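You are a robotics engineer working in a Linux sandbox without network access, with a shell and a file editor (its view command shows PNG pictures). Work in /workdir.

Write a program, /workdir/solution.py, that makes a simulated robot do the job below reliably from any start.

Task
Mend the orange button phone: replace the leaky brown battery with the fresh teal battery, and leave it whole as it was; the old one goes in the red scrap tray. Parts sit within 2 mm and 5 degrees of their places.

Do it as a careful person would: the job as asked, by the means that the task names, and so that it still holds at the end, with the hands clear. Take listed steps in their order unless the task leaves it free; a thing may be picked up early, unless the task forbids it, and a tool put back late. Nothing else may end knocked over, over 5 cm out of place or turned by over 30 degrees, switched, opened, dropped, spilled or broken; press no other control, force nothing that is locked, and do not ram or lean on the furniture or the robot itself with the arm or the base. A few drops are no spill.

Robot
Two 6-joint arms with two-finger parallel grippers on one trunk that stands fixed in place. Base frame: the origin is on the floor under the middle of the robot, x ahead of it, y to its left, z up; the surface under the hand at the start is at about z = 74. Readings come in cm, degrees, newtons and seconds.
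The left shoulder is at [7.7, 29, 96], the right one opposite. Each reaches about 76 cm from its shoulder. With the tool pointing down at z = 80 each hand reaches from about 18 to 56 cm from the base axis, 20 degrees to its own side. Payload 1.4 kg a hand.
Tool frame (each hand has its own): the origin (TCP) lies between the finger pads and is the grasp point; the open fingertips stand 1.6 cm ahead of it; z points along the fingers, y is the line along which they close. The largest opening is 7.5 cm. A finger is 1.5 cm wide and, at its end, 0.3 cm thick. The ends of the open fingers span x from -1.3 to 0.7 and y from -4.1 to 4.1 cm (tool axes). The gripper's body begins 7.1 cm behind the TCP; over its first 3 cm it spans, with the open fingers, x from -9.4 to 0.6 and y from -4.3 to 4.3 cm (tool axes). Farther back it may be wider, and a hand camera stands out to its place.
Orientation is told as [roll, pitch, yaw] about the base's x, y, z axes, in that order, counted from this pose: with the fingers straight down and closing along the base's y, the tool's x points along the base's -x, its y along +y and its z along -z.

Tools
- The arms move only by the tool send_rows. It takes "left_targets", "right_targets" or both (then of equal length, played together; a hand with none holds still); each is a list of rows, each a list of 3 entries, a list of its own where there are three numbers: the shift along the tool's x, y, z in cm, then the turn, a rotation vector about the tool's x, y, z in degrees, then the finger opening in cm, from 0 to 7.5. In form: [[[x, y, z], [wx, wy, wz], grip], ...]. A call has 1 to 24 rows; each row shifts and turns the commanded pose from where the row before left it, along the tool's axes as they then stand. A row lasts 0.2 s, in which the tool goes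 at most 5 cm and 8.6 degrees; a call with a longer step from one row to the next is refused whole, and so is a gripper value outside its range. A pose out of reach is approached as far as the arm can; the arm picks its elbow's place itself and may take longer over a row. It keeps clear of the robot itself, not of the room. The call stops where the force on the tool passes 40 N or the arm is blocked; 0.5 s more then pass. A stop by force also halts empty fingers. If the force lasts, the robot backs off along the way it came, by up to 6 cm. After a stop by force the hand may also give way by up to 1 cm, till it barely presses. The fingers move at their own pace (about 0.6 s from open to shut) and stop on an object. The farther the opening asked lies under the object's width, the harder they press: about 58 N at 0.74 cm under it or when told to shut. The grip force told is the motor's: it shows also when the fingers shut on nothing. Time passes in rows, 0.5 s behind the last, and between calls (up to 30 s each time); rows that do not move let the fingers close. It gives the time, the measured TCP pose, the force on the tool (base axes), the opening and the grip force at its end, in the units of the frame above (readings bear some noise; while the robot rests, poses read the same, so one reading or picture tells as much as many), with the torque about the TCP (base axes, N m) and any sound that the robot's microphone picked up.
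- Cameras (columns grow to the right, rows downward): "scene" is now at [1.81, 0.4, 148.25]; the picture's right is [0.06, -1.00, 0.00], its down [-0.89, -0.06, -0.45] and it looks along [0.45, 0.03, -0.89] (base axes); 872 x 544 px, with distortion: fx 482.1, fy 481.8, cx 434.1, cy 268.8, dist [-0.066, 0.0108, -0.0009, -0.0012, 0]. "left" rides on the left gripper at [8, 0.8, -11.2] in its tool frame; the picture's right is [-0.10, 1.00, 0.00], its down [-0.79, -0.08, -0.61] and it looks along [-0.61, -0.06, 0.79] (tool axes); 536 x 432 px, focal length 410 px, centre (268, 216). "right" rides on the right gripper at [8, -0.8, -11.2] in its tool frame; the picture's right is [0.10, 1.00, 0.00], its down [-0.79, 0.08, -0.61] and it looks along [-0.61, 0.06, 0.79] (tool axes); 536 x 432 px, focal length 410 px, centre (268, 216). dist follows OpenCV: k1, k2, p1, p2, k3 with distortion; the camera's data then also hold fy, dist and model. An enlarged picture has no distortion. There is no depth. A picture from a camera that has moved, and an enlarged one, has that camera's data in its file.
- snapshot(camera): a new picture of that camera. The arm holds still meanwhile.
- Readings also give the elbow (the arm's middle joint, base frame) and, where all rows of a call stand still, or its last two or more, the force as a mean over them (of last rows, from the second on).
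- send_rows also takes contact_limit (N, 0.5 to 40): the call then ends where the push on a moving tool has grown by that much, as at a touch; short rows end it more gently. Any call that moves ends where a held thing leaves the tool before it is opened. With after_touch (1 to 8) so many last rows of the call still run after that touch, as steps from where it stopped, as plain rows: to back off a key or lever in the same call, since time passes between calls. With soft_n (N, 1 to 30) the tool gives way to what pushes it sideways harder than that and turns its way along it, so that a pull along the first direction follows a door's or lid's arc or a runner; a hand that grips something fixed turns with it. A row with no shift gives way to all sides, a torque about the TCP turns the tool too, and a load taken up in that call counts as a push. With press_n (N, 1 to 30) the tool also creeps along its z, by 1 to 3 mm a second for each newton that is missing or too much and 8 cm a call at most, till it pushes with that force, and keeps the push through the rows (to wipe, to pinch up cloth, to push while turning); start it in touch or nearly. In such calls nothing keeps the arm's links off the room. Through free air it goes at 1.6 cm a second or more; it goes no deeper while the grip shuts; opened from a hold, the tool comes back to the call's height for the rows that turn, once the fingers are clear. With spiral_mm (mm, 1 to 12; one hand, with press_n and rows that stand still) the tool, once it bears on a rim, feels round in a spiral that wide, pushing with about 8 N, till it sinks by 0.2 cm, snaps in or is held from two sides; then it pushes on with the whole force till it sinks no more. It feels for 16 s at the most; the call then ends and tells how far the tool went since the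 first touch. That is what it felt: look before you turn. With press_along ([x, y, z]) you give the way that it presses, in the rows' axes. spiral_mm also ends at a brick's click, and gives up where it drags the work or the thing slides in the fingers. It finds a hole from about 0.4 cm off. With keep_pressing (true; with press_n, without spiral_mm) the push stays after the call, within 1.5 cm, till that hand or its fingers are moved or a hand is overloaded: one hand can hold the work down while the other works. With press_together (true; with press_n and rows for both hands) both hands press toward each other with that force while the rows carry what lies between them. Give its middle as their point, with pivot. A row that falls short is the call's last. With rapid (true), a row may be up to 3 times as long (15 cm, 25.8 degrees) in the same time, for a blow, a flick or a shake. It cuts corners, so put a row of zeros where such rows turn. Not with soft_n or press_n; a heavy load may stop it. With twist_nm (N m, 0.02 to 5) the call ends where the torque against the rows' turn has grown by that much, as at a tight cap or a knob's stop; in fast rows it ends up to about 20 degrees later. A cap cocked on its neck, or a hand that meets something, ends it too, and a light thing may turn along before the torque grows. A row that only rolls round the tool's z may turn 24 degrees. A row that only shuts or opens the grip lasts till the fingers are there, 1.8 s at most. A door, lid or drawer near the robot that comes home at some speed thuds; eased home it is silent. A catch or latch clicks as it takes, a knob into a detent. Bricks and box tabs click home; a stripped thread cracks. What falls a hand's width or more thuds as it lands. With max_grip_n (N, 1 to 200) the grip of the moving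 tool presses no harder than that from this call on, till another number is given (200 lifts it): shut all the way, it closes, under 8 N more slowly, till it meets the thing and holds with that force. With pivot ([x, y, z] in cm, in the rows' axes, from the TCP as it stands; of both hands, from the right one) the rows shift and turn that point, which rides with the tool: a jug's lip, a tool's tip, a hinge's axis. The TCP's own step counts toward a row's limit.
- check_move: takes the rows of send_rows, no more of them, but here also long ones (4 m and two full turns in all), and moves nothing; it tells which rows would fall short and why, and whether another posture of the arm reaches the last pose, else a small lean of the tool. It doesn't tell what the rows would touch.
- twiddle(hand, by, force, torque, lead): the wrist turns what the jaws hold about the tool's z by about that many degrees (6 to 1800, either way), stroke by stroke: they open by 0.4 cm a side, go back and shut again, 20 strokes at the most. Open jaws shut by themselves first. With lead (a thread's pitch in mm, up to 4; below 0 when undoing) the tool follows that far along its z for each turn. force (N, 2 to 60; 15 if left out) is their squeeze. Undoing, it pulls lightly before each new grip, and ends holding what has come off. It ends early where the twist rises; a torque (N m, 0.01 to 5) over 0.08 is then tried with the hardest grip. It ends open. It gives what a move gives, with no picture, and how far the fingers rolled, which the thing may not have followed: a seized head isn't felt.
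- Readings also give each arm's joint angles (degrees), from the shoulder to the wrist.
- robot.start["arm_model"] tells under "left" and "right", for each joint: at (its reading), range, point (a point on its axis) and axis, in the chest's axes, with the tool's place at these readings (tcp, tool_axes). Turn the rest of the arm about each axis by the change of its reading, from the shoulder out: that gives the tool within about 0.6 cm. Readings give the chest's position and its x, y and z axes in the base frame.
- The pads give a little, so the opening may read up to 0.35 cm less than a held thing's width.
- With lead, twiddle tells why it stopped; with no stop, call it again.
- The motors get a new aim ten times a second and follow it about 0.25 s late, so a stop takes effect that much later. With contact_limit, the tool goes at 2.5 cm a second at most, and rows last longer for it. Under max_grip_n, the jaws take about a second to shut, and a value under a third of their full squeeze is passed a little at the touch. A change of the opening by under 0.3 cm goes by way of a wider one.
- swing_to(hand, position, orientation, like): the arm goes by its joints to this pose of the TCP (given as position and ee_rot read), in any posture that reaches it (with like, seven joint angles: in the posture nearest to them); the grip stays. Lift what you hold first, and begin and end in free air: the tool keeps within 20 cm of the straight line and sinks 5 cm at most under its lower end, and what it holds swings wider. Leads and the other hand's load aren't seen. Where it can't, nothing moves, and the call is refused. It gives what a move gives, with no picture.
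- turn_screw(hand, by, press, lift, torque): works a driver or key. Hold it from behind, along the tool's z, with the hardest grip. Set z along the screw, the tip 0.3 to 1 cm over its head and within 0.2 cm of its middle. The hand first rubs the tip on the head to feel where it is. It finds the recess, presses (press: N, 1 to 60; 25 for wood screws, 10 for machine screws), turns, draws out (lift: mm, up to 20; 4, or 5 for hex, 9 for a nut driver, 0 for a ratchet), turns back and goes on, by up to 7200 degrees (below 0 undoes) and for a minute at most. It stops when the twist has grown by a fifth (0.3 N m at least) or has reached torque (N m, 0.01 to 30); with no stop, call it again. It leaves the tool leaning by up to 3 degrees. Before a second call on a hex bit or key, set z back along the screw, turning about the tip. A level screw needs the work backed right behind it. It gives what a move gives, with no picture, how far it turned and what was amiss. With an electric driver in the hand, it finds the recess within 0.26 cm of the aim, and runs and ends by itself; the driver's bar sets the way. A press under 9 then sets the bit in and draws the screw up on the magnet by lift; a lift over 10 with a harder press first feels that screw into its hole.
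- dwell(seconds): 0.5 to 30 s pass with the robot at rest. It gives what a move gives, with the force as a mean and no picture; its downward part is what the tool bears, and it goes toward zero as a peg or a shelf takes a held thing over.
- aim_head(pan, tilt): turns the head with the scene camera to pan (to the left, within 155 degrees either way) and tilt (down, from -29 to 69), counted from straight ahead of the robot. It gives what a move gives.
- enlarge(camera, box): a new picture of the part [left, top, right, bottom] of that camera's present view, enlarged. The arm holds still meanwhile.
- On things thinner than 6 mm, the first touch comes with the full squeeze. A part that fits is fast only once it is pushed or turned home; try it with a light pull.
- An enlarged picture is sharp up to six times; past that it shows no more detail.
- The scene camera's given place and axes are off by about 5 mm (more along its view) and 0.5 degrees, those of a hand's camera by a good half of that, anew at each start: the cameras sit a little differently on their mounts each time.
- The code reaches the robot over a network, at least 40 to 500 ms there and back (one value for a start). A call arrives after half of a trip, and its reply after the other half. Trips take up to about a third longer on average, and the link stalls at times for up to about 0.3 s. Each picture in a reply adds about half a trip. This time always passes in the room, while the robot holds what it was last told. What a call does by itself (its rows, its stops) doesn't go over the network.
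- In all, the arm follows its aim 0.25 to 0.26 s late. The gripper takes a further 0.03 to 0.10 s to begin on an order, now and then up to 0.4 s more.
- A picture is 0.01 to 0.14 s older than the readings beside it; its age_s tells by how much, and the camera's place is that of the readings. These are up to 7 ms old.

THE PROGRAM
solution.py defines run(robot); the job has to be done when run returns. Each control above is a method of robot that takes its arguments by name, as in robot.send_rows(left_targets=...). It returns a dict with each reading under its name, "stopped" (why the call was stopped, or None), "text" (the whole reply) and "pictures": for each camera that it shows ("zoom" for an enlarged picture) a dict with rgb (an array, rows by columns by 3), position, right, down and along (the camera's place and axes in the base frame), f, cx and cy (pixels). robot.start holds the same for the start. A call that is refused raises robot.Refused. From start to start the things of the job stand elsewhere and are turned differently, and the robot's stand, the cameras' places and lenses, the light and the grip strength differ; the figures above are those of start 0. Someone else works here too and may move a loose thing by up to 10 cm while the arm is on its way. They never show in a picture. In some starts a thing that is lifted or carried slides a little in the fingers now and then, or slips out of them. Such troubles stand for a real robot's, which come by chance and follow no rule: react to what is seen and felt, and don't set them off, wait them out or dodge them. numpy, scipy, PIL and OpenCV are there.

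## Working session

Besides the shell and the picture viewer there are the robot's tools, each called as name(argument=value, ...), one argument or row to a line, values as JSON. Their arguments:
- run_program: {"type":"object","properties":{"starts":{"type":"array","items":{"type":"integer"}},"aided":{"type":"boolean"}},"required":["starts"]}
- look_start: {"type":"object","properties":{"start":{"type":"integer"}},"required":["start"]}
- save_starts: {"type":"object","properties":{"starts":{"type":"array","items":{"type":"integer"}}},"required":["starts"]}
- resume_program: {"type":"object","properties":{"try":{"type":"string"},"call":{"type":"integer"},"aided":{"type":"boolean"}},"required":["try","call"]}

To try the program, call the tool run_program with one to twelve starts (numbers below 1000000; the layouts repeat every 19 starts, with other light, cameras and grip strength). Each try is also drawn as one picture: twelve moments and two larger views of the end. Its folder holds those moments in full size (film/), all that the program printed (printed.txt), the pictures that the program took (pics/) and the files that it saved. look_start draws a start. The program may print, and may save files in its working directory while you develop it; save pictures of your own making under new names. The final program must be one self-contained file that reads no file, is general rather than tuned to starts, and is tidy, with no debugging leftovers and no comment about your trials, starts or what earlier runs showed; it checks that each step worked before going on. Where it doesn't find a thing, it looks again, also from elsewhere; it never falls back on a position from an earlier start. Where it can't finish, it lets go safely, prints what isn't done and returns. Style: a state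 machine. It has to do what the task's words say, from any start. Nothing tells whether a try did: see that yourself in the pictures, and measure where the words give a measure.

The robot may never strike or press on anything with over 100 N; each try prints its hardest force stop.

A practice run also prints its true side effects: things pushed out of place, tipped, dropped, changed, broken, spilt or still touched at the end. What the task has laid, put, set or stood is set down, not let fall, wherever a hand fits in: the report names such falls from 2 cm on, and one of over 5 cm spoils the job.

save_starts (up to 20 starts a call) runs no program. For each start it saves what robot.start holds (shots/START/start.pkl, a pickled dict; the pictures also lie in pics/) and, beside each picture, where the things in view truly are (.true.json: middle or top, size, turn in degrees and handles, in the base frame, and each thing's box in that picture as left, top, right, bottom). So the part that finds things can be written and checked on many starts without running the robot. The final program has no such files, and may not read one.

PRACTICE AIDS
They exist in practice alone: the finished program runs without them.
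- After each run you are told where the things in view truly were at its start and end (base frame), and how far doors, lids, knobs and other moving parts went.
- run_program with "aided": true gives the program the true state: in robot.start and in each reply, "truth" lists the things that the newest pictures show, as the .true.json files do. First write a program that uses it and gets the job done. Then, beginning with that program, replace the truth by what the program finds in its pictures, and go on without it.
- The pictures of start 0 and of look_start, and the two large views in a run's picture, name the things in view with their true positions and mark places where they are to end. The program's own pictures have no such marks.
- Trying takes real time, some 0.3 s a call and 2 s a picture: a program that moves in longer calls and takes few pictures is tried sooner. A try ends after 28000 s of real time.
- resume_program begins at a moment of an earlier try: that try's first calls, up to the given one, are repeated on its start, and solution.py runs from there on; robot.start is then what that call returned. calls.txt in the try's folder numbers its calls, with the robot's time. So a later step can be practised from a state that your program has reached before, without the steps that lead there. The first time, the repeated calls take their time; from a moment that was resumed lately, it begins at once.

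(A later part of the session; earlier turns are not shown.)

```bash
cd /workdir; cat src/b_robot.py
```

```text
# ---------------------------------------------------------------- the robot

DOWN = frame(np.diag([-1.0, 1.0, -1.0]))
HOVER = 5.0
BENCH_MIDDLE, BENCH_HALF = 44, (26, 42)

# Tool axes. Balls are x, y, z, radius; a finger's y counts outward from its pad.
FINGER_BALLS = np.array([[0, 0.2, 1.1, 0.55], [-0.4, 0.3, 0, 0.9], [-0.5, 0.7, -1.8, 1.1], [-2.2, 0.5, -1.6, 0.9],
                         [-0.7, 1.1, -3.8, 1.3], [-3.8, 0.9, -3.4, 1.1], [-0.8, 1.2, -6, 1.5], [-3.4, 1.2, -6, 1.5],
                         [-5.8, 1.2, -5.6, 1.5], [-7.6, 1.2, -6.8, 1.5]])
BODY_BALLS = np.array([[x, y, -8.6, 2.0] for x in (-1, -4.4, -7.8) for y in (-2.9, 0, 2.9)]
                      + [[-4.4, 0, z, 3.5] for z in (-11, -14, -17)]
                      + [[2, 0, -11, 1.3], [5, 0, -12.5, 1.5], [8.7, 0, -12, 2.8]])
FINGER_HULLS = np.array([[[0.55, 0, 1.7], [0.55, 0.35, 1.7], [-0.6, -0.05, 1.7], [0.55, 0.85, -1.1], [0.55, 0, -1.1], [-3.1, 0, -1.1]],
                         [[0.55, 0.85, -1.1], [0.55, 0, -1.1], [-3.1, 0, -1.1], [0.6, 2.5, -5.2], [0.6, 2.5, -7], [-8, 0, -6.5]]])
BODY_HULL = np.array(list(product((-9.4, 0.5), (-6, 6), (-6.15, -8))))
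# The plate that the arms stand on: its front edge, and its lower and upper face.
STAND_FRONT, STAND_LOW, STAND_HIGH = 16.0, 87.0, 92.0


def astride(depth, pitch=0.0):
    """The tool's pose in a part's frame, with the fingertips this deep beside it and the wrist pitched back."""
    return shift(z=-depth) @ turn(y=-pitch) @ DOWN @ shift(-0.1 - min(pitch / 30, 0.45), 0, -1.6)


def gap(balls, others):
    return (norm(balls[:, None, :3] - others[None, :, :3], axis=2) - balls[:, None, 3] - others[None, :, 3]).min()


class Arm:
    """The arm's kinematics and bulk."""

    def __init__(self, model, chest):
        self.moving = [i for i, axis in enumerate(model["axis"]) if np.any(axis)]
        self.start, self.limits, axes, points = (np.array(model[key])[self.moving] for key in ("at", "range", "axis", "point"))
        self.axes = axes @ chest[:3, :3].T / norm(axes, axis=1, keepdims=True)
        self.points = place(chest, points)
        self.tool = chest @ frame(Rotation.from_matrix(np.transpose(model["tool_axes"])).as_matrix(), model["tcp"])

    def forward(self, joints):
        """The tool's pose, and the joints' places and axes."""
        link, points, axes = np.eye(4), [], []
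        turns = Rotation.from_rotvec(self.axes * (joints - self.start)[:, None], degrees=True).as_matrix()
        for rotation, point, axis in zip(turns, self.points, self.axes):
            link = link @ frame(rotation, point - rotation @ point)
            points.append(place(link, point))
            axes.append(link[:3, :3] @ axis)
        return link @ self.tool, np.array(points), np.array(axes)

    def solve(self, goal):
        """Joint angles for this pose, clear of their limits and of a stretched elbow, or None."""
        joints, (low, high) = self.start, self.limits.T
        for _ in range(25):
            pose, points, axes = self.forward(joints)
            error = np.r_[goal[:3, 3] - pose[:3, 3], to_six(goal @ inv(pose))[3:]]
            if abs(error).max() < 0.01:
                return joints if min(*(joints - low), *(high - joints)) > 6 and joints[2] > 32 else None
            slopes = np.c_[np.radians(np.cross(axes, pose[:3, 3] - points)), axes].T
            step = np.linalg.solve(slopes.T @ slopes + 1e-4 * np.eye(6), slopes.T @ error)
            joints = np.clip(joints + step * min(1, 25 / abs(step).max()), low, high)
        return None

    def balls(self, joints, opening):
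        """Balls that enclose the hand and the forearm."""
        pose, points, _ = self.forward(joints)
        finger = FINGER_BALLS + [0, opening / 2, 0, 0]
        hand = np.vstack([finger, finger * [1, -1, 1, 1], BODY_BALLS])
        hand[:, :3] = place(pose, hand[:, :3])
        elbow, wrist, base = points[2], points[3], place(pose, [-4.4, 0, -16.6])
        motor = base + 6 * (points[4] - base) / norm(points[4] - base)
        forearm = [[*(wrist + share * (elbow - wrist)), 4.2] for share in np.linspace(0.2, 1, 5)]
        return np.vstack([hand, [*motor, 3.9], [*(motor + wrist) / 2, 4], [*wrist, 4.8], forearm])

    def bulk_at(self, goal, opening):
        """The balls at this pose, or None where it is out of reach or too near the robot's stand."""
        joints = self.solve(goal)
        if joints is None:
            return None
        balls = self.balls(joints, opening)
        x, _, z, radius = balls.T
        to_stand = np.hypot(np.maximum(x - STAND_FRONT, 0), z - z.clip(STAND_LOW, STAND_HIGH)) - radius
        return balls if to_stand.min() > 1 else None

    def reaches(self, goal):
        return all(self.bulk_at(shift(z=height) @ goal, 5) is not None for height in (0, HOVER))


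class Link:
    """Calls the robot and keeps its newest readings."""

    def __init__(self, robot):
        self.robot, self.readings = robot, robot.start

    def act(self, control, **arguments):
        try:
            self.readings = getattr(self.robot, control)(**arguments)
        except self.robot.Refused as refusal:
            raise Trouble(f"the robot refused a move: {refusal}") from refusal
        return self.readings

    def picture(self, camera, box=None):
        if box is None:
            return self.robot.snapshot(camera=camera)["pictures"][camera]
        return self.robot.enlarge(camera=camera, box=[float(edge) for edge in box])["pictures"]["zoom"]


class Hand:
    """One arm with its gripper and camera. part is what it holds, and hold that part's pose in the tool's frame."""

    def __init__(self, link, name):
        self.link, self.name, self.side = link, name, 1 if name == "left" else -1
        start = link.readings
        self.arm = Arm(start["arm_model"][name], frame(np.transpose(start["chest axes"]), start["chest position"]))
        self.rest = shift(27, 31 * self.side, TABLE + 22) @ DOWN
        self.asked_opening, self.part, self.hold, self.mount, self.other = 7.5, None, np.eye(4), None, None
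        self.sounds = ""

    @property
    def pose(self):
        readings = self.link.readings
        axes = Rotation.from_euler("xyz", readings[f"{self.name}_ee_rot"], degrees=True).as_matrix()
        return frame(axes, readings[f"{self.name}_position"]) @ DOWN

    @property
    def opening(self):
        return self.link.readings[f"{self.name}_width"]

    @property
    def balls(self):
        return self.arm.balls(np.array(self.link.readings[f"{self.name}_joint angles"])[self.arm.moving], self.opening)

    # Moving

    def send(self, steps, **options):
        """Play steps of (shift, turn). Tells whether they were cut short by the touch that was asked for."""
        rows = [[list(map(float, step[:3])), list(map(float, step[3:])), self.asked_opening] for step in steps]
        reply = self.link.act("send_rows", **{f"{self.name}_targets": rows}, **options)
        self.sounds += " ".join(text for text in reply["text"].splitlines() if text.startswith("heard"))
        if self.part and self.opening < self.part.size[1] - 0.8:
            lost, self.part = self.part, None
            raise Trouble(f"the {lost.name} left the fingers")
        if reply["stopped"] and "contact_limit" not in options:
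            raise Trouble(f"the {self.name} arm was stopped: {reply['stopped']}")
        return bool(reply["stopped"])

    def move(self, goal, pace=2.5, **options):
        """One straight move by the difference between the read pose and the goal."""
        way = to_six(inv(self.pose) @ goal)
        count = int(max(norm(way[:3]) / pace, norm(way[3:]) / 7)) + 1
        steps = [np.r_[turn(*way[3:] * i / count)[:3, :3].T @ way[:3], way[3:]] / count for i in range(count)]
        return any(self.send(steps[i:i + 24], **options) for i in range(0, count, 24))

    def go(self, goal, pace=2.5, within=1.0):
        """Move till the soft arm has arrived."""
        for _ in range(4):
            self.move(goal, pace)
            error = to_six(inv(self.pose) @ goal)
            if norm(error[:3]) < within and norm(error[3:]) < 4:
                return
        raise Trouble(f"the {self.name} arm did not get to its goal")

    def rise(self, height, pace=1.0):
        self.go(shift(z=height) @ self.pose, pace, within=0.7)

    def jaws(self, opening, rows=2, **options):
        self.asked_opening = float(opening)
        self.send(np.zeros((rows, 6)), **options)

    def press(self, force, down, **options):
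        """Push along this direction of the base frame."""
        self.send(np.zeros((12, 6)), press_n=force, press_along=(self.pose[:3, :3].T @ down).tolist(), **options)

    def park(self):
        if norm(self.pose[:3, 3] - self.rest[:3, 3]) > 3:
            if self.pose[2, 3] < TABLE + 7:
                self.rise(TABLE + 8.5 - self.pose[2, 3])
            self.go(self.rest, 3.5, within=2)

    # Seeing

    def calibrate(self):
        """Find where the camera sits on the gripper from its own open fingers."""
        for opening in (7.5, 5.0, 6.0):
            self.jaws(opening)
            view = View(self.link.picture(self.name))
            view.pose = inv(self.pose) @ view.pose
            fingers = fit(view, lambda eye: finger_edges(self.opening), np.eye(4), WIDE, [0.3] * 6)
            if fingers.quality > GOOD:
                self.mount = inv(fingers.pose) @ view.pose
                return
        raise Trouble(f"the {self.name} camera does not show its fingers clearly")

    def look(self):
        """A view with the robot and the held part masked. It also notes how the part now sits in the fingers."""
        pose = self.pose
        view = View(self.link.picture(self.name), pose @ self.mount)
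        view.hide(place(pose, BODY_HULL))
        for hull, side in product(FINGER_HULLS, (1, -1)):
            view.hide(place(pose, (hull + [0, self.opening / 2, 0]) * [1, side, 1]))
        view.hide_balls(self.other.balls)
        if self.part:
            held = follow(view, self.part, pose @ self.hold, HELD)
            if held.quality > FAIR:
                self.hold = inv(pose) @ held.pose
            view.hide(corners_of(self.part, pose @ self.hold))
        return view

    def seek(self, thing, guess, view=None):
        """Find a thing around where it was last seen."""
        view = view or self.look()
        near = follow(view, thing, guess, UNSURE)
        found = best_of([near] + [recognise(view, thing, rough.pose) for rough in spot(view, thing, guess[:3, 3], 14, 14)])
        if found.quality < FAIR:
            raise Trouble(f"the {self.name} hand does not see the {thing.name}")
        return found.pose

    def track(self, thing, last):
        view = self.look()
        found = follow(view, thing, last, TRACKED)
        return found.pose if found.quality > FAIR else self.seek(thing, last, view)

    # Moving by sight

    def hover(self, thing, guess, spot_on_it):
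        """Go over a thing, also if it has been moved meanwhile. Gives its pose as this hand sees it."""
        for _ in range(3):
            goal = shift(z=HOVER) @ guess @ spot_on_it
            if self.arm.solve(goal) is None and apart(goal, self.pose) > 3:
                break
            self.go(goal, within=1.5)
            seen = self.seek(thing, guess)
            if apart(seen, guess) < 3:
                return seen
            guess = seen
        raise Trouble(f"the {thing.name} is no longer where the {self.name} hand can work on it")

    def align(self, thing, pose, spot_on_it, tolerance):
        """Bring the tool to a pose in the thing's frame, within a tolerance along each of that frame's axes."""
        for _ in range(10):
            self.move(pose @ spot_on_it, 0.7)
            pose = self.track(thing, pose)
            error = offset(inv(pose) @ self.pose, spot_on_it)
            if np.all(abs(error[:3]) < tolerance) and norm(error[3:]) < 2:
                return pose
        if np.all(abs(error[:3]) < 2 * np.array(tolerance)):
            return pose
        raise Trouble(f"the {self.name} hand does not settle at the {thing.name}")

    def straddle(self, thing, guess, grip, width):
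        """Bring the open fingers down on both sides of a part."""
        self.asked_opening = width + 2.5
        pose = self.hover(thing, guess, grip)
        self.asked_opening = width + 1.0
        pose = self.align(thing, pose, shift(z=1.1) @ grip, (0.35, 0.2, 0.3))
        return self.align(thing, pose, grip, (0.35, 0.25, 0.08))

    def clasp(self, part, pose, force):
        self.jaws(0, 6, max_grip_n=force)
        if abs(self.opening - part.size[1]) > 0.4:
            raise Trouble(f"the fingers closed to {self.opening:.1f} cm, not on the {part.name}")
        self.part, self.hold = part, inv(self.pose) @ pose
        self.look()

    def release(self):
        self.part = None
        self.jaws(min(self.opening + 0.8, 7.5), 3)

    def carry(self, goal, clear_height):
        """Take the held part to above the goal, no higher than it takes to pass over the things on the bench."""
        for over in (self.pose @ self.hold, goal):
            height = TABLE + clear_height + self.part.size[2] - over[2, 3]
            self.go(shift(z=height) @ over @ inv(self.hold), 0.6 if over is not goal else 1.5, within=0.7)

    def set_down(self):
        """Lower the held part till it rests, let go and draw back."""
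        for _ in range(4):
            before = self.pose[2, 3]
            self.move(shift(z=-4) @ self.pose, 0.4, contact_limit=5)
            if before - self.pose[2, 3] < 0.4:
                break
        pose = self.pose @ self.hold
        self.release()
        self.rise(HOVER)
        return pose


class Head:
    """The scene camera."""

    def __init__(self, link, hands):
        self.link, self.hands = link, hands

    def aim(self, pan, tilt):
        self.link.act("aim_head", pan=pan, tilt=tilt)

    def look(self, box=None):
        view = View(self.link.picture("scene", box))
        for hand in self.hands:
            view.hide_balls(hand.balls)
        return view

    def find(self, thing, view):
        """The thing's level pose or None. Colour suggests places; the edges in a close view must bear them out."""
        for rough in spot(view, thing, (BENCH_MIDDLE, 0, TABLE + thing.top), *BENCH_HALF):
            if thing.edges is None:
                return rough.pose if rough.quality > 0.6 else None
            size = np.array(view.hidden.shape[::-1])
            corner = np.clip(view.project(rough.pose[:3, 3]) - size / 12, 0, size * 5 / 6)
            seen = recognise(self.look([*corner, *(corner + size / 6)]), thing, rough.pose)
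            if seen.quality > FAIR and seen.pose[2, 2] > 0.9 and abs(seen.pose[2, 3] - rough.pose[2, 3]) < 3.5:
                return shift(*rough.pose[:3, 3]) @ turn(z=heading(seen.pose))
        return None

    def free_places(self, near):
        """Points of bare table with room for a part and the fingers, the nearest first."""
        cell = 0.5
        points, masks, seen = self.look().from_above(shift(BENCH_MIDDLE, 0, TABLE), *BENCH_HALF, cell)
        taken = cv2.medianBlur(np.uint8(~(masks["table"] & seen)), 3)
        room = cv2.distanceTransform(np.pad(1 - taken, 1), cv2.DIST_L2, 5)[1:-1, 1:-1] * cell
        free = points[::3, ::3][room[::3, ::3] > 6.5]
        return free[np.argsort(norm(free[:, :2] - near[:2, 3], axis=1))]
```

```bash
cd /workdir; cat dev/e15.py; echo ------; cat dev/lib2.py; echo -----; cat dev/lib1.py; cat dev/last.sh; cat dev/ov.py; cat dev/t11.py
```

```text
def run(robot):
    b=Bot(robot); A=b.R
    P=shift(37.3,-5.9,75.94)@turn(-.64,2.34,-35)
    P,q=fit(A.look(),phone_open,P,reaches=(20,12,6,3,2),sig=(2,2,1,3,3,5))
    v=A.look(); B,q=fit(v,battery,P@shift(-1.44,0,-.21),reaches=(6,3,2),sig=(.2,.2,.2,2,2,2)); print('battery in phone',six(inv(P)@B),q)
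    A.jaws(0.1,3,max_grip_n=20)
    A.by(shift(0,0,1)); A.jaws(0.1,10,press_n=15); A.show('press'); b.tr('teal','phone')
    A.slide([0,0,4]); A.jaws(7.5,3)
    v=A.look(); P,q=fit(v,phone_open,P,reaches=(20,12,6,3,2),sig=(2,2,1,3,3,5)); B,q=fit(v,battery,P@shift(-1.44,0,-.21),reaches=(6,3,2),sig=(.2,.2,.2,2,2,2)); print('battery in phone',six(inv(P)@B),q)
    A.slide([-8,-18,12]); A=b.L
    C=shift(44.1,7.6,74.75)@turn(z=-33); G=shift(0,0,-.45)@DOWN@shift(0,0,-1.6)
    A.to(C@shift(0,0,3.5)@G,grip=6.2)
    C,q=fit(A.look(),cover,C,reaches=(40,30,20,12,6,3,2),sig=(2,2,1,3,3,5)); print(six(C),q)
    C=servo(A,C,cover,shift(0,0,.9)@G,[.3,.2,.3,1,1,1])
    C=servo(A,C,cover,G,[.2,.15,.1,1,1,1])
    A.jaws(0,6,max_grip_n=25); A.show('shut'); b.tr('cover')
    C,q=fit(A.look(),cover,C,reaches=(12,6,3,2),sig=(.3,.3,.3,2,2,2)); X=inv(A.pose)@C; print(six(inv(DOWN)@X),q)
    held=dict(model=cover,X=X,box=(-3.8,3.8,2.4,.77))
    A.slide([0,0,4],step=.5)
    P=b.true('phone'); S=shift(-1.8,0,0)
    A.to(P@shift(1.5,0,3.2)@S@inv(X))
    v=A.look(); hide(v,A.pose@X,*held['box']); P,q=fit(v,phone_open,P,reaches=(40,30,20,12,6,3,2),sig=(2,2,1,3,3,5)); print(six(P),q)
    P=servo(A,P,phone_open,shift(0,0,2)@S,[.2,.2,.3,1,1,.6],held=held)
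    P=servo(A,P,phone_open,shift(-.05,0,1.0)@S,[.08,.08,.15,1,1,.5],held=held)
    for i in range(9):
        A.slide(-P[:3,2]*(.2 if i<5 else .7)); A.show('down'); P=servo(A,P,phone_open,S,1,0,held=held); b.tr('cover','phone')
    b.save()
------
def rect(x0,x1,y0,y1,z,kind,step=.15,trim=.1):
    c=[(x0,y0,z),(x1,y0,z),(x1,y1,z),(x0,y1,z)]
    return np.vstack([line(c[i],c[(i+1)%4],kind,step,trim) for i in range(4)])
def phone_open(eye):
    E=outline(2.03,5.6,2.4,0,.7,ORANGE); fr=E[:,4]<-.999; f=facing(E,eye)>0
    keep=~(fr&f); E[f,2]-=.77
    U=outline(-5.58,5.6,2.3,.7,.7,DARK,-.72); Lo=outline(-5.58,5.6,2.3,.7,.7,DARK,-1.42)
    U=U[(facing(U,eye)<-.03)&(U[:,0]<1)]; Lo=Lo[(facing(Lo,eye)>.2)&(Lo[:,0]<1)]
    return np.vstack([E[keep],arc((4.32,0,0),.65,0,360,DARK,.12),rect(1.4,1.8,-1.5,-.3,-.17,ORANGE,.1,.06),U,Lo])
def battery(eye,kind=TEAL):
    E=outline(-2.65,2.27,1.7,0,0,kind); end=E[:,4]>.999
    S=prism(E[~end],eye,.53); E=E[end&(E[:,1]>-.2)]
    return np.vstack([S,E,rect(2.28,2.65,-1.51,-.3,0,ORANGE,.1,.06),rect(-2.185,-1.444,-1.377,.33,0,ORANGE if kind==TEAL else BRIGHT,.1,.06)])
def hide(v,T,x0,x1,hw,d,m=.08):
    P=np.array([[x,y,z] for x in(x0-m,x1+m) for y in(-hw-m,hw+m) for z in(0,-d)])
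    M=v.hidden.astype('u1'); cv2.fillConvexPoly(M,cv2.convexHull(np.round(v.project(apply(T,P))).astype('i4')),1); v.hidden=M>0

def servo(A,P,model,G,tol,n=8,held=None,pr=True,gain=1):
    for i in range(n+1):
        v=A.look()
        X=np.eye(4)
        if held is not None:
            B,qb=fit(v,held['model'],A.pose@held['X'],reaches=(6,3,2),sig=(.1,.1,.1,1,1,1)); held['X']=inv(A.pose)@B; hide(v,B,*held['box']); X=held['X']
        P,q=fit(v,model,P,reaches=(20,12,6,3,2),sig=(.3,.3,.3,2,2,2))
        e=six(inv(G)@inv(P)@A.pose@X); e[:3]=(inv(P)@A.pose@X)[:3,3]-G[:3,3]
        if pr: print('   err',e,round(q,2),*((round(qb,2),six(inv(DOWN)@X)) if held else ()))
        if np.all(abs(e)<tol) or i==n: return P
        A.by(unsix(gain*six(inv(A.pose)@P@G@inv(X))),step=.5)
def cover(eye):
    R=[line((x,-1.1,0),(x,1.1,0),LINE) for x in ()]
    return np.vstack([prism(outline(-3.8,3.8,2.4,.7,0,ORANGE),eye,0.77)]+R)
-----
import pickle
np.set_printoptions(precision=2, suppress=True, linewidth=160)
DOWN=frame(np.diag([-1.,1,-1]))
FINGER=np.array([[.5,0,1.5],[.5,.281,1.61],[.53,.748,-1.18],[.57,2.337,-5.1],[-.77,-.024,1.4],[-3.865,.128,-2.1]])
def finger_edges(w):
    E=[]
    for s in(1,-1):
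        Q=FINGER*[1,s,1]+[0,s*w/2,0]
        for a,b,st,tr in((0,1,.05,.08),(1,2,.13,.25),(2,3,.2,.3),(5,4,.3,.3)):
            E.append(line(*((Q[b],Q[a]) if s>0 else (Q[a],Q[b])),DARK,st,tr))
    return np.vstack(E)
def phone_marks():
    return np.vstack([arc((4.33,0,0),.65,0,360,DARK,.12)])
def phone_closed(eye):
    return np.vstack([prism(outline(-5.6,5.6,2.4,.7,.7,ORANGE),eye,0.8),line((2,-2.3,0),(2,2.3,0),LINE),phone_marks()])
class Hand:
    def __init__(s,bot,name):
        s.b=bot; s.name=name; s.robot=bot.robot; s.grip=7.5 if bot.r[name+'_finger_force']<3 else 0
        v=View((bot.r.get('pictures') or {}).get(name) or s.robot.snapshot(camera=name)['pictures'][name]); v.pose=inv(s.pose)@v.pose
        T,q=fit(v,lambda e:finger_edges(s.width),np.eye(4),reaches=(25,20,12,6,3,2),sig=(.3,.3,.3,.3,.3,.3))
        print('calib',name,six(T),q); s.mount=inv(T)@v.pose
    @property
    def pose(s):
        r=s.b.r; return frame(Rot.from_euler('xyz',r[s.name+'_ee_rot'],degrees=True).as_matrix(),r[s.name+'_position'])@DOWN
    @property
    def width(s): return s.b.r[s.name+'_width']
    @property
    def force(s): return np.array(s.b.r[s.name+'_ft_force'])
    def rows(s,rows,**k):
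        r=s.robot.send_rows(**{s.name+'_targets':rows},**k); s.b.r=r; s.b.upd(r); s.grip=rows[-1][2]; return r
    def by(s,D,grip=None,step=2.5,ang=7,still=0,n=1,**k):
        g=s.grip if grip is None else grip; v=six(D); d,w=v[:3],v[3:]
        n=max(n,int(np.ceil(max(np.linalg.norm(d)/step,np.linalg.norm(w)/ang))))
        rows=[[(turn(*(w*i/n))[:3,:3].T@d/n).tolist(),(w/n).tolist(),g] for i in range(n)]+[[[0,0,0],[0,0,0],g]]*still
        for i in range(0,len(rows),24):
            r=s.rows(rows[i:i+24],**k)
            if r['stopped']: break
        return r
    def to(s,T,**k): return s.by(inv(s.pose)@T,**k)
    def slide(s,d,**k): return s.by(shift(*(s.pose[:3,:3].T@np.array(d,float))),**k)
    def jaws(s,g,n=1,**k): return s.rows([[[0,0,0],[0,0,0],g]]*n,**k)
    def look(s,box=None):
        if box is None: r=s.robot.snapshot(camera=s.name); pic=r['pictures'][s.name]
        else: r=s.robot.enlarge(camera=s.name,box=[float(x) for x in box]); pic=r['pictures']['zoom']
        s.b.upd(r); v=View(pic,s.pose@s.mount); s.b.pics.append((pic,s.pose,s.mount,s.width,dict(s.b.truth)))
        m=np.zeros(v.hidden.shape,'u1')
        for g in(1,-1):
            Q=np.array([[.55,-.1,1.75],[.55,.4,1.75],[.55,.9,-1.1],[.6,2.5,-5.2],[.6,2.5,-7],[-5,.1,-7],[-5,.05,-3.3],[-.6,-.1,1.7]])
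            cv2.fillPoly(m,[np.round(v.project(apply(s.pose,Q*[1,g,1]+[0,g*s.width/2,0]))).astype(int)],1)
        v.hidden=cv2.dilate(m,np.ones((5,5),'u1'))>0
        return v
    def show(s,tag=''):
        r=s.b.r; h=s.name
        extra=[l for l in r['text'].split('\n') if not l.startswith(('left_','right_','chest','head','clock','left joints','right joints'))]
        print(tag,h,'t',r['clock'],r[h+'_position'],r[h+'_ee_rot'],'F',r[h+'_ft_force'],'w',r[h+'_width'],r[h+'_finger_force'],r['stopped'] or '',extra or '')
class Bot:
    def __init__(s,robot):
        s.robot=robot; s.r=robot.start; s.pics=[]; s.truth={}; s.upd(s.r)
        s.L=Hand(s,'left'); s.R=Hand(s,'right')
    def upd(s,r):
        for t in r.get('truth',[]): s.truth[t['name']]=t
    def true(s,key):
        t=[t for n,t in s.truth.items() if key in n and 'centre' in t][0]
        return shift(t['centre'][0],t['centre'][1],t['foot_top_z'][1])@turn(z=t['yaw']+90)
    def tr(s,*names):
        for n,t in s.truth.items():
            if any(a in n for a in names) and 'centre' in t: print('    ',n,t['centre'],t['yaw'],t['tilt'],t['foot_top_z'],t['size'],{k:v for k,v in t.items() if k not in('name','centre','yaw','tilt','foot_top_z','size')} or '')
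    def save(s): pickle.dump(s.pics,open('pics.pkl','wb'))
TIP=shift(-.4,0,-1.5)
def lean(az,a): return turn(-np.sin(np.radians(az))*a,np.cos(np.radians(az))*a,0)
def head_edges(eye):
    return np.vstack([prism(outline(2.0,5.6,2.4,0,.7,ORANGE),eye,0.8),phone_marks()])
def cover_edges(eye):
    return prism(outline(-3.8,3.8,2.4,.7,0,ORANGE),eye,0.8)
def open_up(b,press=10):
    robot=b.robot; A,H=b.L,b.R; sg=-1
    P=b.true('phone')
    G=shift(-1.6,0,-.55)@turn(y=-28)@DOWN@TIP
    K=shift(3.0,.6*sg,0)@lean(45*sg,48)@turn(z=-45*sg)@DOWN@shift(0,0,-1.6)
    H.to(P@shift(2,5*sg,5)@K,grip=5); H.show()
    PH,q=fit(H.look(),phone_closed,P,reaches=(40,30,20,12,6,3,2)); print(six(PH),q)
    H.jaws(0.1,3)
    A.to(P@shift(-1,0,4)@G,grip=6.5); A.show()
    P,q=fit(A.look(),phone_closed,P,reaches=(40,30,20,12,6,3,2)); print(six(P),q)
    def rel():
        nonlocal P
        P,q=fit(A.look(),phone_closed,P,reaches=(12,6,3,2)); X=inv(P)@A.pose; print('  rel',six(X@inv(G)),apply(X,[.4,0,1.5]),q); return X
    A.to(P@shift(0,0,1.5)@G); rel()
    for i in range(2):
        A.to(P@G,step=.5); A.show(); rel()
    A.jaws(0,6,max_grip_n=30); A.show('shut'); X=rel(); b.tr('phone','cover')
    H.to(PH@shift(0,0,1.5)@K); H.show()
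    H.to(PH@shift(0,0,.4)@K); H.show(); 
    dn=(H.pose[:3,:3].T@-PH[:3,2]).tolist()
    H.jaws(0.1,10,press_n=press,press_along=dn,keep_pressing=True); H.show('press')
    A.slide(P[:3,2]*2.8,step=.3); A.show('up'); H.show('   '); b.tr('phone','cover')
    H.slide(PH[:3,2]*6); H.show('rel'); H.slide([0,-14,6])
    A.slide([0,0,1])
    A.to(P@shift(0,15,2)@X); A.show()
    A.slide([0,0,-4.6],step=.5,contact_limit=5); A.show('down'); b.tr('cover')
    A.jaws(6.5,3); A.slide([0,0,5]); A.look(); b.tr('phone','cover','brown')
    return P
#!/bin/bash
# montage of the pictures of the newest run: cols width [filter]
d=$(ls -d /workdir/runs/* | tail -1); cd $d/pics
python3 /workdir/dev/mont.py /workdir/v/m.jpg $1 $2 $(ls *.png | grep -v '^000' | ${3:-cat})
def draw(view,items,k=1):
    im=view.rgb[:,:,::-1].copy(); im[view.hidden>0]=im[view.hidden>0]*.7+[50,0,50]
    im=cv2.resize(im.astype('u1'),None,fx=k,fy=k,interpolation=cv2.INTER_CUBIC)
    for model,pose in items:
        if pose is None: continue
        E=model(place(inv(pose),view.pose[:3,3])); found,n,seen,met=trace(view,E,pose,2); uv=view.project(place(pose,E[:,:3]))
        good=met&(abs(((uv-found)*n).sum(1))<1)
        for p,g,s in zip(uv,good,seen):
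            if s and abs(p).max()<3000: cv2.circle(im,np.round((p+.5)*k-.5).astype(int).tolist(),1,(0,255,0) if g else (0,0,255),-1)
    return im
import pickle,time
exec(open('src/a_vision.py').read()+open('src/b_robot.py').read()); np.set_printoptions(precision=2,suppress=True,linewidth=170)
exec(open('dev/ov.py').read())
def mk(rec):
    pic,pose,mount,w,tr=rec; view=View(pic,pose@mount); view.hide(place(pose, BODY_HULL))
    for hull, side in product(FINGER_HULLS, (1, -1)): view.hide(place(pose, (hull + [0, w / 2, 0]) * [1, side, 1]))
    return view
pics=pickle.load(open('runs/013_start0/pics.pkl','rb')); ims=[]
for i,th in((7,OLD),(8,OLD),(12,OLD),(13,FRESH),(22,FRESH),(30,FRESH),(45,FRESH),(47,FRESH)):
    v=mk(pics[i]); t=time.time()
    c=spot(v,th,pics[i][1][:2,3],14,14); t1=time.time(); r=best_of([recognise(v,th,x.pose) for x in c]); P=best_of([recognise(v,OPEN,x.pose) for x in spot(v,OPEN,pics[i][1][:2,3],14,14)])
    print(i,[round(x.quality,2) for x in c],r.quality,P.quality,r.pose is not None and P.pose is not None and offset(inv(P.pose)@r.pose,BAY),round(t1-t,2))
    ims.append(draw(v,[(th.edges,r.pose),(OPEN.edges,P.pose)]))
cv2.imwrite('v/m.jpg',np.vstack([np.hstack(ims[i:i+4]) for i in(0,4)]))
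```

View /workdir/start0/pics/000_scene.png

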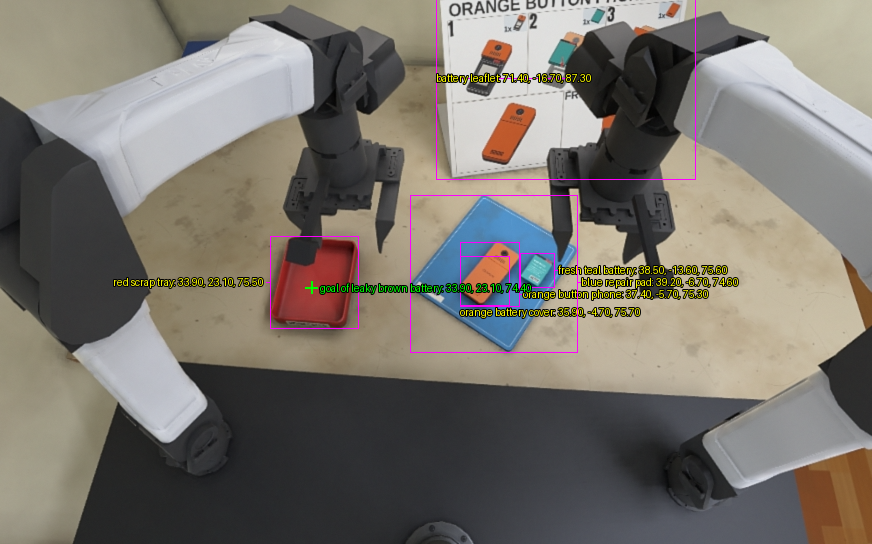

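```bash
cd /workdir; cat dev/p2.py; echo ----; cat dev/t10.py; echo; cat shots/0/pics/*scene*.true.json; tail -40 runs/015_start0/printed.txt
```

```text
from p1 import *
for i in range(19):
    P,Bt,Tr=lay(i); print(i,six(P)[[0,1,5]])
    for a_,b_,sg in(('right','left',1),('left','right',-1)):
        cand=[]
        for yaw,lean,az in itertools.product((-135,-120,-105,-90,-75,-60,-45,-30,-15,0),(15,30,45,60),(30,50,70,90,110)):
            a=np.radians(az*sg); T=P@shift(3,0.8*sg,0)@turn(-np.sin(a)*lean,np.cos(a)*lean,0)@turn(z=yaw*sg)@DOWN@TIP
            if np.linalg.norm(apply(T,[-4.4,0,-16.6])[:2]-C[b_].point[0][:2])>55: continue
            q,m=C[b_].ik(T)
            if q is not None and m.min()>5 and q[2]>20:
                B=C[b_].balls(q,0)
                if (B[:,2]-B[:,3])[(B[:,3]>1.2)].min()>76: cand.append(((yaw,lean,az),B,m.min()))
        for pitch in(-15,-25,-35):
            q,m=C[a_].ik(P@shift(-1.8,0,-.55)@turn(y=pitch)@DOWN@TIP)
            if q is None or q[2]<20: continue
            A=C[a_].balls(q,4.8); k=A[:,3]>.95
            r=sorted([(round(gap(A,B),1),k) for k,B,mm in cand],reverse=True)[:2]
            if r and r[0][0]>0: print('   ',a_,pitch,round(m.min()),[(float(a),b) for a,b in r])
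----
import json,pickle,time
exec(open('src/a_vision.py').read()); np.set_printoptions(precision=2,suppress=True,linewidth=170)
for s in range(19):
    T={t['name']:t for t in json.load(open(f'shots/{s}/pics/000_scene.true.json'))['things']}
    st=pickle.load(open(f'shots/{s}/start.pkl','rb')); v=View(st['pictures']['scene']); t0=time.time(); out=[]
    for th,n in((CLOSED,'orange button phone'),(FRESH,'fresh teal battery'),(TRAY,'red scrap tray'),(OPEN,None),(OLD,None)):
        c=spot(v,th,(44,0),26,42)
        ref=np.array([*T[n]['centre'][:2],T[n]['yaw']+90]) if n else np.zeros(3)
        out.append(th.name[:5]+' '+' '.join('%.2f(%.1f,%.1f,%.0f)'%(q,*(np.r_[p[:2,3],heading(p)]-ref)) for p,q in c))
    cal=[]
    for h in('left','right'):
        pose=frame(Rotation.from_euler('xyz',st[h+'_ee_rot'],degrees=True).as_matrix(),st[h+'_position'])@frame(np.diag([-1.,1,-1]))
        w=View(st['pictures'][h]); w.pose=inv(pose)@w.pose
        cal.append(round(fit(w,lambda e:finger_edges(st[h+'_width']),np.eye(4),WIDE[1:],[.3]*6).quality,2))
    print(s,T['red scrap tray']['foot_top_z'][0],*cal,' | '.join(out),round(time.time()-t0,1))

{"time_s": 0.0, "things": [{"name": "orange button phone", "centre": [37.4, -5.7, 75.3], "size": [4.8, 11.2, 1.5], "yaw": -124.0, "tilt": 0, "foot_top_z": [74.6, 76.1], "box": [460, 242, 519, 306]}, {"name": "fresh teal battery", "centre": [38.5, -13.6, 75.6], "size": [3.4, 5.3, 0.6], "yaw": -122.0, "tilt": 0, "foot_top_z": [75.3, 75.8], "box": [520, 253, 554, 287]}, {"name": "orange battery cover", "centre": [35.9, -4.7, 75.7], "size": [4.8, 7.6, 0.8], "yaw": -124.0, "tilt": 0, "foot_top_z": [75.3, 76.1], "box": [460, 256, 509, 305]}, {"name": "scrap", "top": [33.9, 23.1, 74.4], "size": [11.4, 14.4], "yaw": -90.0}, {"name": "red scrap tray", "centre":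 [33.9, 23.1, 75.5], "size": [12.0, 15.0, 3.0], "yaw": -90.0, "tilt": 0, "foot_top_z": [74.0, 77.0], "box": [270, 236, 358, 328]}, {"name": "blue repair pad", "centre": [39.2, -6.7, 74.6], "size": [20.0, 23.0, 1.3], "yaw": -122.0, "tilt": 0, "foot_top_z": [74.0, 75.3], "box": [410, 195, 577, 352]}, {"name": "battery leaflet", "centre": [71.4, -16.7, 87.3], "size": [42.0, 19.3, 26.5], "yaw": -77.0, "tilt": 0, "foot_top_z": [74.0, 100.5], "box": [436, -23, 695, 179]}]}   err [-0.63 -0.12  0.77 -0.57 -4.16 -0.03] 0.5 0.79 [-0.01  0.   -0.84  0.23 -0.47 -0.08]
   err [-0.64 -0.13  0.77 -0.49 -4.26  0.07] 0.47 0.79 [-0.01  0.   -0.84  0.2  -0.52 -0.07]
   err [-0.68 -0.12  0.82 -0.3  -3.94  0.17] 0.42 0.8 [-0.01  0.   -0.84  0.2  -0.53 -0.07]
   err [-0.3  -0.13  0.67 -0.45 -2.82  0.21] 0.38 0.8 [-0.01  0.   -0.84  0.21 -0.64 -0.08]
down left t 135.8 [36.73, -5.91, 78.34] [-0.6, 4.3, -32.4] F [1.7, -1.8, 3.9] w 4.76 24.2  
   err [-0.43 -0.02  1.66 -0.32 -2.84  0.48] 0.39 0.81 [-0.01  0.   -0.84  0.2  -0.71 -0.06]
     orange button phone [37.2, -5.2, 75.3] -124.0 0 [74.6, 76.1] [4.8, 11.2, 1.5] 
     orange battery cover [36.7, -5.1, 76.8] -123.0 5 [76.0, 77.5] [4.8, 7.6, 0.8] 
down left t 136.8 [36.65, -5.86, 78.27] [-0.5, 4.4, -32.4] F [1.0, -0.6, 4.5] w 4.74 24.7  
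   err [-0.39 -0.07  1.56  0.01 -3.18  0.82] 0.36 0.83 [-0.01  0.   -0.84  0.29 -1.34 -0.07]
     orange button phone [37.2, -5.2, 75.3] -124.0 0 [74.6, 76.1] [4.8, 11.2, 1.5] 
     orange battery cover [36.7, -5.0, 76.7] -123.0 5 [76.0, 77.4] [4.8, 7.6, 0.8] 
down left t 137.8 [36.58, -5.83, 78.12] [-0.5, 4.4, -32.4] F [3.3, -4.0, 4.7] w 4.74 24.3  
   err [-0.35 -0.11  1.37  0.28 -4.08  1.26] 0.41 0.7 [-0.02  0.   -0.85  0.32 -2.61 -0.18]
     orange button phone [37.2, -5.2, 75.3] -124.0 0 [74.6, 76.1] [4.8, 11.2, 1.5] 
     orange battery cover [36.6, -5.0, 76.6] -123.0 2 [76.0, 77.1] [4.8, 7.6, 0.8] 
down left t 138.8 [36.54, -5.71, 78.09] [-0.5, 4.6, -32.4] F [-0.9, 2.0, 4.8] w 4.76 24.4  
   err [-0.32 -0.19  1.38  0.62 -4.63  1.73] 0.37 0.76 [-0.01  0.   -0.85  0.38 -3.44 -0.13]
     orange button phone [37.2, -5.2, 75.3] -124.0 0 [74.6, 76.1] [4.8, 11.2, 1.5] 
     orange battery cover [36.6, -5.0, 76.6] -123.0 2 [76.0, 77.1] [4.8, 7.6, 0.8] 
down left t 139.7 [36.55, -5.69, 77.99] [-0.5, 4.7, -32.3] F [-2.9, 2.6, 4.9] w 4.74 24.2  
   err [-0.31 -0.31  1.26  1.46 -5.59  2.7 ] 0.41 0.77 [-0.02  0.   -0.86  0.42 -4.33 -0.1 ]
     orange button phone [37.2, -5.2, 75.3] -124.0 0 [74.6, 76.1] [4.8, 11.2, 1.5] 
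     orange battery cover [36.6, -4.9, 76.5] -123.0 2 [76.0, 77.0] [4.8, 7.6, 0.8] 
down left t 140.7 [36.52, -5.79, 77.85] [-0.6, 4.4, -32.4] F [3.2, -4.7, 5.9] w 4.74 23.5  
   err [-0.24 -0.73  0.87  2.71 -7.24  4.25] 0.49 0.64 [-0.   -0.   -0.9   0.54 -5.28 -0.41]
     orange button phone [37.1, -5.2, 75.3] -124.0 0 [74.6, 76.1] [4.8, 11.2, 1.5] 
     orange battery cover [36.6, -4.9, 76.3] -123.0 2 [75.8, 76.8] [4.8, 7.6, 0.8] 
down left t 141.7 [36.5, -5.71, 77.8] [-0.6, 4.2, -32.4] F [4.0, -3.4, 7.8] w 4.74 23.8  
   err [-0.19 -0.76  0.7   3.61 -8.54  4.81] 0.48 0.66 [ 0.   -0.01 -0.91  0.58 -5.95 -0.43]
     orange button phone [37.1, -5.2, 75.3] -124.0 0 [74.6, 76.1] [4.8, 11.2, 1.5] 
     orange battery cover [36.5, -4.9, 76.3] -123.0 2 [75.8, 76.8] [4.8, 7.6, 0.8] 
down left t 142.7 [36.4, -5.73, 77.71] [-0.6, 4.3, -32.4] F [1.8, -1.7, 11.0] w 4.74 23.5  
   err [-0.14 -0.75  0.56  4.03 -9.67  5.24] 0.47 0.71 [-0.   -0.   -0.89  0.56 -6.62 -0.3 ]
     orange button phone [37.1, -5.2, 75.3] -124.0 0 [74.6, 76.1] [4.8, 11.2, 1.5] 
     orange battery cover [36.5, -4.8, 76.3] -123.0 2 [75.8, 76.8] [4.8, 7.6, 0.8] 
down left t 143.6 [36.31, -5.76, 77.71] [-0.7, 4.1, -32.4] F [3.2, -2.9, 13.2] w 4.75 24.5  
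   err [ -0.13  -0.73   0.49   4.2  -10.29   5.28] 0.48 0.72 [-0.01  0.   -0.89  0.59 -6.96 -0.23]
     orange button phone [37.1, -5.2, 75.3] -124.0 0 [74.6, 76.1] [4.8, 11.2, 1.5] 
     orange battery cover [36.4, -4.8, 76.3] -123.0 2 [75.8, 76.8] [4.8, 7.6, 0.8] 
```

```bash
cd /workdir; cat runs/013_start0/printed.txt | cut -c1-220 | tail -80; ls runs/015_start0 runs/013_start0; ls v pics shots/0 shots/0/pics
```

```text
    right t 20.2 [40.27, -7.83, 77.2] [55.1, 4.4, 9.3] F [-1.2, -2.5, 9.3] w 0.0 29.3  ['heard: pop']
     orange button phone [37.3, -5.5, 75.3] -124.0 0 [74.6, 76.1] [4.8, 11.2, 1.5] 
     orange battery cover [35.6, -4.3, 78.0] -124.0 1 [77.6, 78.4] [4.8, 7.6, 0.8] 
rel right t 21.4 [40.11, -8.15, 79.63] [50.1, 4.1, 9.7] F [2.5, 0.0, -0.3] w 0.0 28.9  
 left t 25.9 [43.65, 7.36, 79.91] [-0.9, -30.1, -31.6] F [-0.6, -0.5, 0.2] w 4.69 27.6  
down left t 28.7 [43.81, 7.18, 76.21] [-0.9, -30.2, -31.7] F [-0.2, -0.6, 0.9] w 4.69 27.8 stopped in row 10 (left hand): the force on the tool changed by as much as was asked; the commanded pose now lies on the row's li
     orange battery cover [44.1, 7.5, 74.7] -123.0 1 [74.2, 75.1] [4.8, 7.6, 0.8] 
     orange button phone [37.3, -5.5, 75.3] -124.0 0 [74.6, 76.1] [4.8, 11.2, 1.5] 
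     orange battery cover [44.1, 7.6, 74.4] -123.0 0 [74.0, 74.7] [4.8, 7.6, 0.8] 
     leaky brown battery [36.1, -4.6, 75.6] -124.0 0 [75.3, 75.8] [3.4, 5.3, 0.6] 
 right t 36.1 [36.61, -5.05, 80.7] [0.5, 0.0, -33.8] F [0.1, -0.6, -0.4] w 7.51 0.0  
[ 37.3   -5.98  75.94  -0.64   2.34 -35.03] 0.9776785714285714
   err [-0.24 -0.1   0.45  0.39  0.03 -0.09] 1.0
   err [-0.14  0.07 -0.09 -0.28 -0.17 -0.14] 1.0
   err [-0.14  0.06  0.51 -0.29 -0.19 -0.14] 1.0
   err [ 0.01 -0.15  0.03  0.25  0.08  0.23] 1.0
   err [ 0.03 -0.11  0.    0.21  0.14  0.17] 1.0
shut right t 43.3 [36.45, -5.19, 77.15] [-1.6, 2.2, -35.3] F [-1.4, -0.9, 0.1] w 3.32 16.3  
 right t 49.9 [27.44, -20.99, 75.83] [-1.5, 2.2, -35.3] F [-0.9, -0.2, 0.5] w 3.32 15.6 stopped in row 10 (right hand): the force on the tool changed by as much as was asked; the commanded pose now lies on the row's line
     leaky brown battery [27.3, -20.8, 74.3] -124.0 0 [74.0, 74.6] [3.4, 5.3, 0.6] 
[ 38.39 -13.88  75.59  -0.24   1.73 -32.81] 0.9488636363636364
   err [ 0.04  0.36  2.4  -1.32 -1.92 -1.02] 0.96
   err [-0.33 -0.07 -0.01  0.22 -0.4  -0.56] 0.98
   err [-0.   -0.02 -0.21 -0.02  0.12 -0.04] 0.99
   err [ 0.   -0.03  0.59 -0.1   0.11 -0.04] 0.99
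   err [ 0.13  0.18  0.32 -0.41 -0.17  0.34] 0.98
   err [ 0.01 -0.07 -0.12  0.15 -0.12  0.27] 0.99
   err [-0.1  -0.06 -0.12 -0.05  0.27 -0.08] 0.98
   err [-0.07 -0.03 -0.11 -0.06  0.19 -0.13] 0.99
   err [ 0.05  0.01  0.    0.13 -0.02  0.03] 0.99
shut right t 64.7 [38.71, -13.98, 76.99] [-1.4, 1.6, -33.2] F [-0.7, 0.7, -0.3] w 3.36 16.6  
     fresh teal battery [38.4, -13.6, 75.6] -122.0 0 [75.3, 75.9] [3.4, 5.3, 0.6] 
[-0.12 -0.   -1.28 -0.07  0.18 -0.03] 0.9926470588235294
     fresh teal battery [38.2, -13.7, 77.1] -122.0 1 [76.8, 77.4] [3.4, 5.3, 0.6] 
   err [ 0.23  0.05  0.92  0.69 -0.51 -0.15] 1.0 0.97 [-0.12 -0.01 -1.28 -0.13  0.19 -0.01]
   err [ 0.15 -0.03  0.19 -0.13  0.1  -0.2 ] 1.0 0.92 [-0.12 -0.   -1.27 -0.12  0.26 -0.03]
   err [ 0.1  -0.03  0.09 -0.24  0.23 -0.15] 1.0 0.96 [-0.12 -0.   -1.26 -0.22  0.19 -0.05]
   err [-0.16  0.07  0.09 -0.18  0.26  0.25] 1.0 0.93 [-0.14 -0.   -1.25 -0.27  0.32 -0.04]
   err [-0.13  0.05 -0.17 -0.03  0.05  0.25] 1.0 0.92 [-0.14 -0.   -1.24 -0.38  0.28 -0.06]
   err [-0.15  0.02 -0.2  -0.11  0.03  0.03] 1.0 0.88 [-0.14 -0.   -1.23 -0.43  0.32 -0.06]
   err [-0.04 -0.09 -0.19 -0.08  0.23  0.02] 1.0 0.92 [-0.15 -0.   -1.23 -0.39  0.5  -0.07]
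   err [-0.03 -0.07  0.07 -0.08  0.09 -0.04] 1.0 0.9 [-0.15 -0.   -1.23 -0.37  0.54 -0.07]
   err [-0.03 -0.07  0.07 -0.06  0.12 -0.04] 1.0 0.9 [-0.15 -0.   -1.23 -0.35  0.56 -0.08]
   err [ 0.02 -0.1   0.08 -0.07  0.08 -0.02] 1.0 0.96 [-0.14 -0.   -1.24 -0.33  0.48 -0.11]
   err [ 0.06 -0.02  0.08  0.11 -0.2  -0.06] 1.0 0.9 [-0.13 -0.   -1.25 -0.31  0.41 -0.08]
   err [ 0.09  0.06  0.14  0.26 -0.17 -0.06] 1.0 0.88 [-0.13 -0.   -1.25 -0.32  0.36 -0.09]
   err [ 0.1   0.09  0.09  0.39 -0.25 -0.07] 1.0 0.88 [-0.13 -0.   -1.26 -0.31  0.33 -0.1 ]
   err [ 0.05  0.01 -0.05  0.11  0.09 -0.11] 1.0 0.93 [-0.13 -0.01 -1.26 -0.25  0.4  -0.14]
   err [ 0.05  0.02 -0.04  0.1   0.09 -0.09] 1.0 0.92 [-0.13 -0.   -1.25 -0.25  0.4  -0.12]
down right t 82.2 [36.46, -5.11, 77.64] [-1.6, 1.5, -35.1] F [-0.1, 0.7, -0.5] w 3.36 17.0  
   err [ 0.05  0.06  0.59 -0.08 -0.04 -0.05] 1.0 0.79 [-0.14 -0.   -1.23 -0.4   0.34 -0.07]
     orange button phone [37.3, -5.5, 75.3] -124.0 0 [74.6, 76.1] [4.8, 11.2, 1.5] 
     fresh teal battery [36.2, -4.6, 76.2] -124.0 0 [75.9, 76.5] [3.4, 5.3, 0.6] 
down right t 83.2 [36.48, -5.09, 77.47] [-1.6, 1.5, -35.1] F [-0.8, -0.5, 1.2] w 3.36 16.5  
   err [ 0.06  0.08  0.45 -0.01  0.04 -0.06] 1.0 0.9 [-0.14 -0.01 -1.23 -0.46  0.38 -0.11]
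     orange button phone [37.3, -5.5, 75.3] -124.0 0 [74.6, 76.1] [4.8, 11.2, 1.5] 
     fresh teal battery [36.2, -4.6, 76.1] -124.0 0 [75.8, 76.4] [3.4, 5.3, 0.6] 
down right t 84.2 [36.49, -5.05, 77.3] [-1.5, 1.5, -35.1] F [-0.4, 0.1, 0.3] w 3.36 16.5  
   err [ 0.05  0.13  0.27  0.02  0.04 -0.12] 1.0 0.85 [-0.14 -0.01 -1.23 -0.46  0.43 -0.14]
     orange button phone [37.3, -5.5, 75.3] -124.0 0 [74.6, 76.1] [4.8, 11.2, 1.5] 
     fresh teal battery [36.2, -4.6, 75.9] -124.0 0 [75.6, 76.2] [3.4, 5.3, 0.6] 
down right t 85.2 [36.52, -5.0, 77.19] [-1.5, 1.5, -35.0] F [0.5, 0.1, 1.0] w 3.36 16.4  
   err [ 0.04  0.16  0.17 -0.09  0.03 -0.02] 1.0 0.92 [-0.16 -0.   -1.22 -0.56  0.41 -0.07]
     orange button phone [37.3, -5.5, 75.3] -124.0 0 [74.6, 76.1] [4.8, 11.2, 1.5] 
     fresh teal battery [36.2, -4.5, 75.8] -124.0 0 [75.5, 76.1] [3.4, 5.3, 0.6] 
down right t 86.2 [36.45, -5.03, 77.11] [-1.5, 1.5, -35.0] F [0.4, -0.1, 1.3] w 3.36 16.3  
   err [ 0.04  0.1   0.05  0.04  0.12 -0.17] 1.0 0.93 [-0.13 -0.01 -1.25 -0.35  0.51 -0.16]
     orange button phone [37.3, -5.5, 75.3] -123.0 0 [74.6, 76.1] [4.8, 11.2, 1.5] 
     fresh teal battery [36.2, -4.6, 75.7] -124.0 0 [75.4, 76.0] [3.4, 5.3, 0.6] 
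down right t 87.2 [36.45, -5.02, 77.1] [-1.5, 1.5, -35.0] F [0.6, 0.4, 3.4] w 3.36 17.0  
   err [ 0.05  0.1   0.03  0.18  0.05 -0.18] 1.0 0.95 [-0.12 -0.01 -1.26 -0.22  0.44 -0.16]
     orange button phone [37.3, -5.5, 75.3] -123.0 0 [74.6, 76.1] [4.8, 11.2, 1.5] 
     fresh teal battery [36.2, -4.6, 75.7] -124.0 0 [75.4, 76.0] [3.4, 5.3, 0.6] 
down right t 88.2 [36.44, -5.01, 77.07] [-1.5, 1.5, -35.0] F [-0.3, -1.2, 4.5] w 3.36 16.5  
   err [ 0.05  0.1   0.02  0.31  0.   -0.18] 1.0 0.94 [-0.12 -0.01 -1.27 -0.12  0.38 -0.16]
     orange button phone [37.3, -5.4, 75.3] -123.0 0 [74.6, 76.1] [4.8, 11.2, 1.5] 
     fresh teal battery [36.2, -4.6, 75.7] -124.0 0 [75.4, 76.0] [3.4, 5.3, 0.6] 
 right t 89.8 [36.45, -4.98, 77.09] [-1.4, 1.7, -35.1] F [-1.1, -0.8, 3.4] w 4.28 0.6  
     orange button phone [37.2, -5.6, 75.3] -124.0 0 [74.6, 76.1] [4.8, 11.2, 1.5] 
     fresh teal battery [35.9, -4.8, 75.6] -124.0 0 [75.3, 75.8] [3.4, 5.3, 0.6] 
runs/013_start0:
calls.txt
film.png
pics.pkl
printed.txt
solution.py

runs/015_start0:
calls.txt
film.png
pics.pkl
printed.txt
solution.py
pics:

shots/0:
pics
start.pkl

shots/0/pics:
000_left.json
000_left.png
000_left.true.json
000_right.json
000_right.png
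000_right.true.json
000_scene.json
000_scene.png
000_scene.true.json

v:
bay.pkl
m.jpg
m.png
m2.jpg
sheet0.jpg
sheet1.jpg
sheet2.jpg
sheet3.jpg
sheet4.jpg
```

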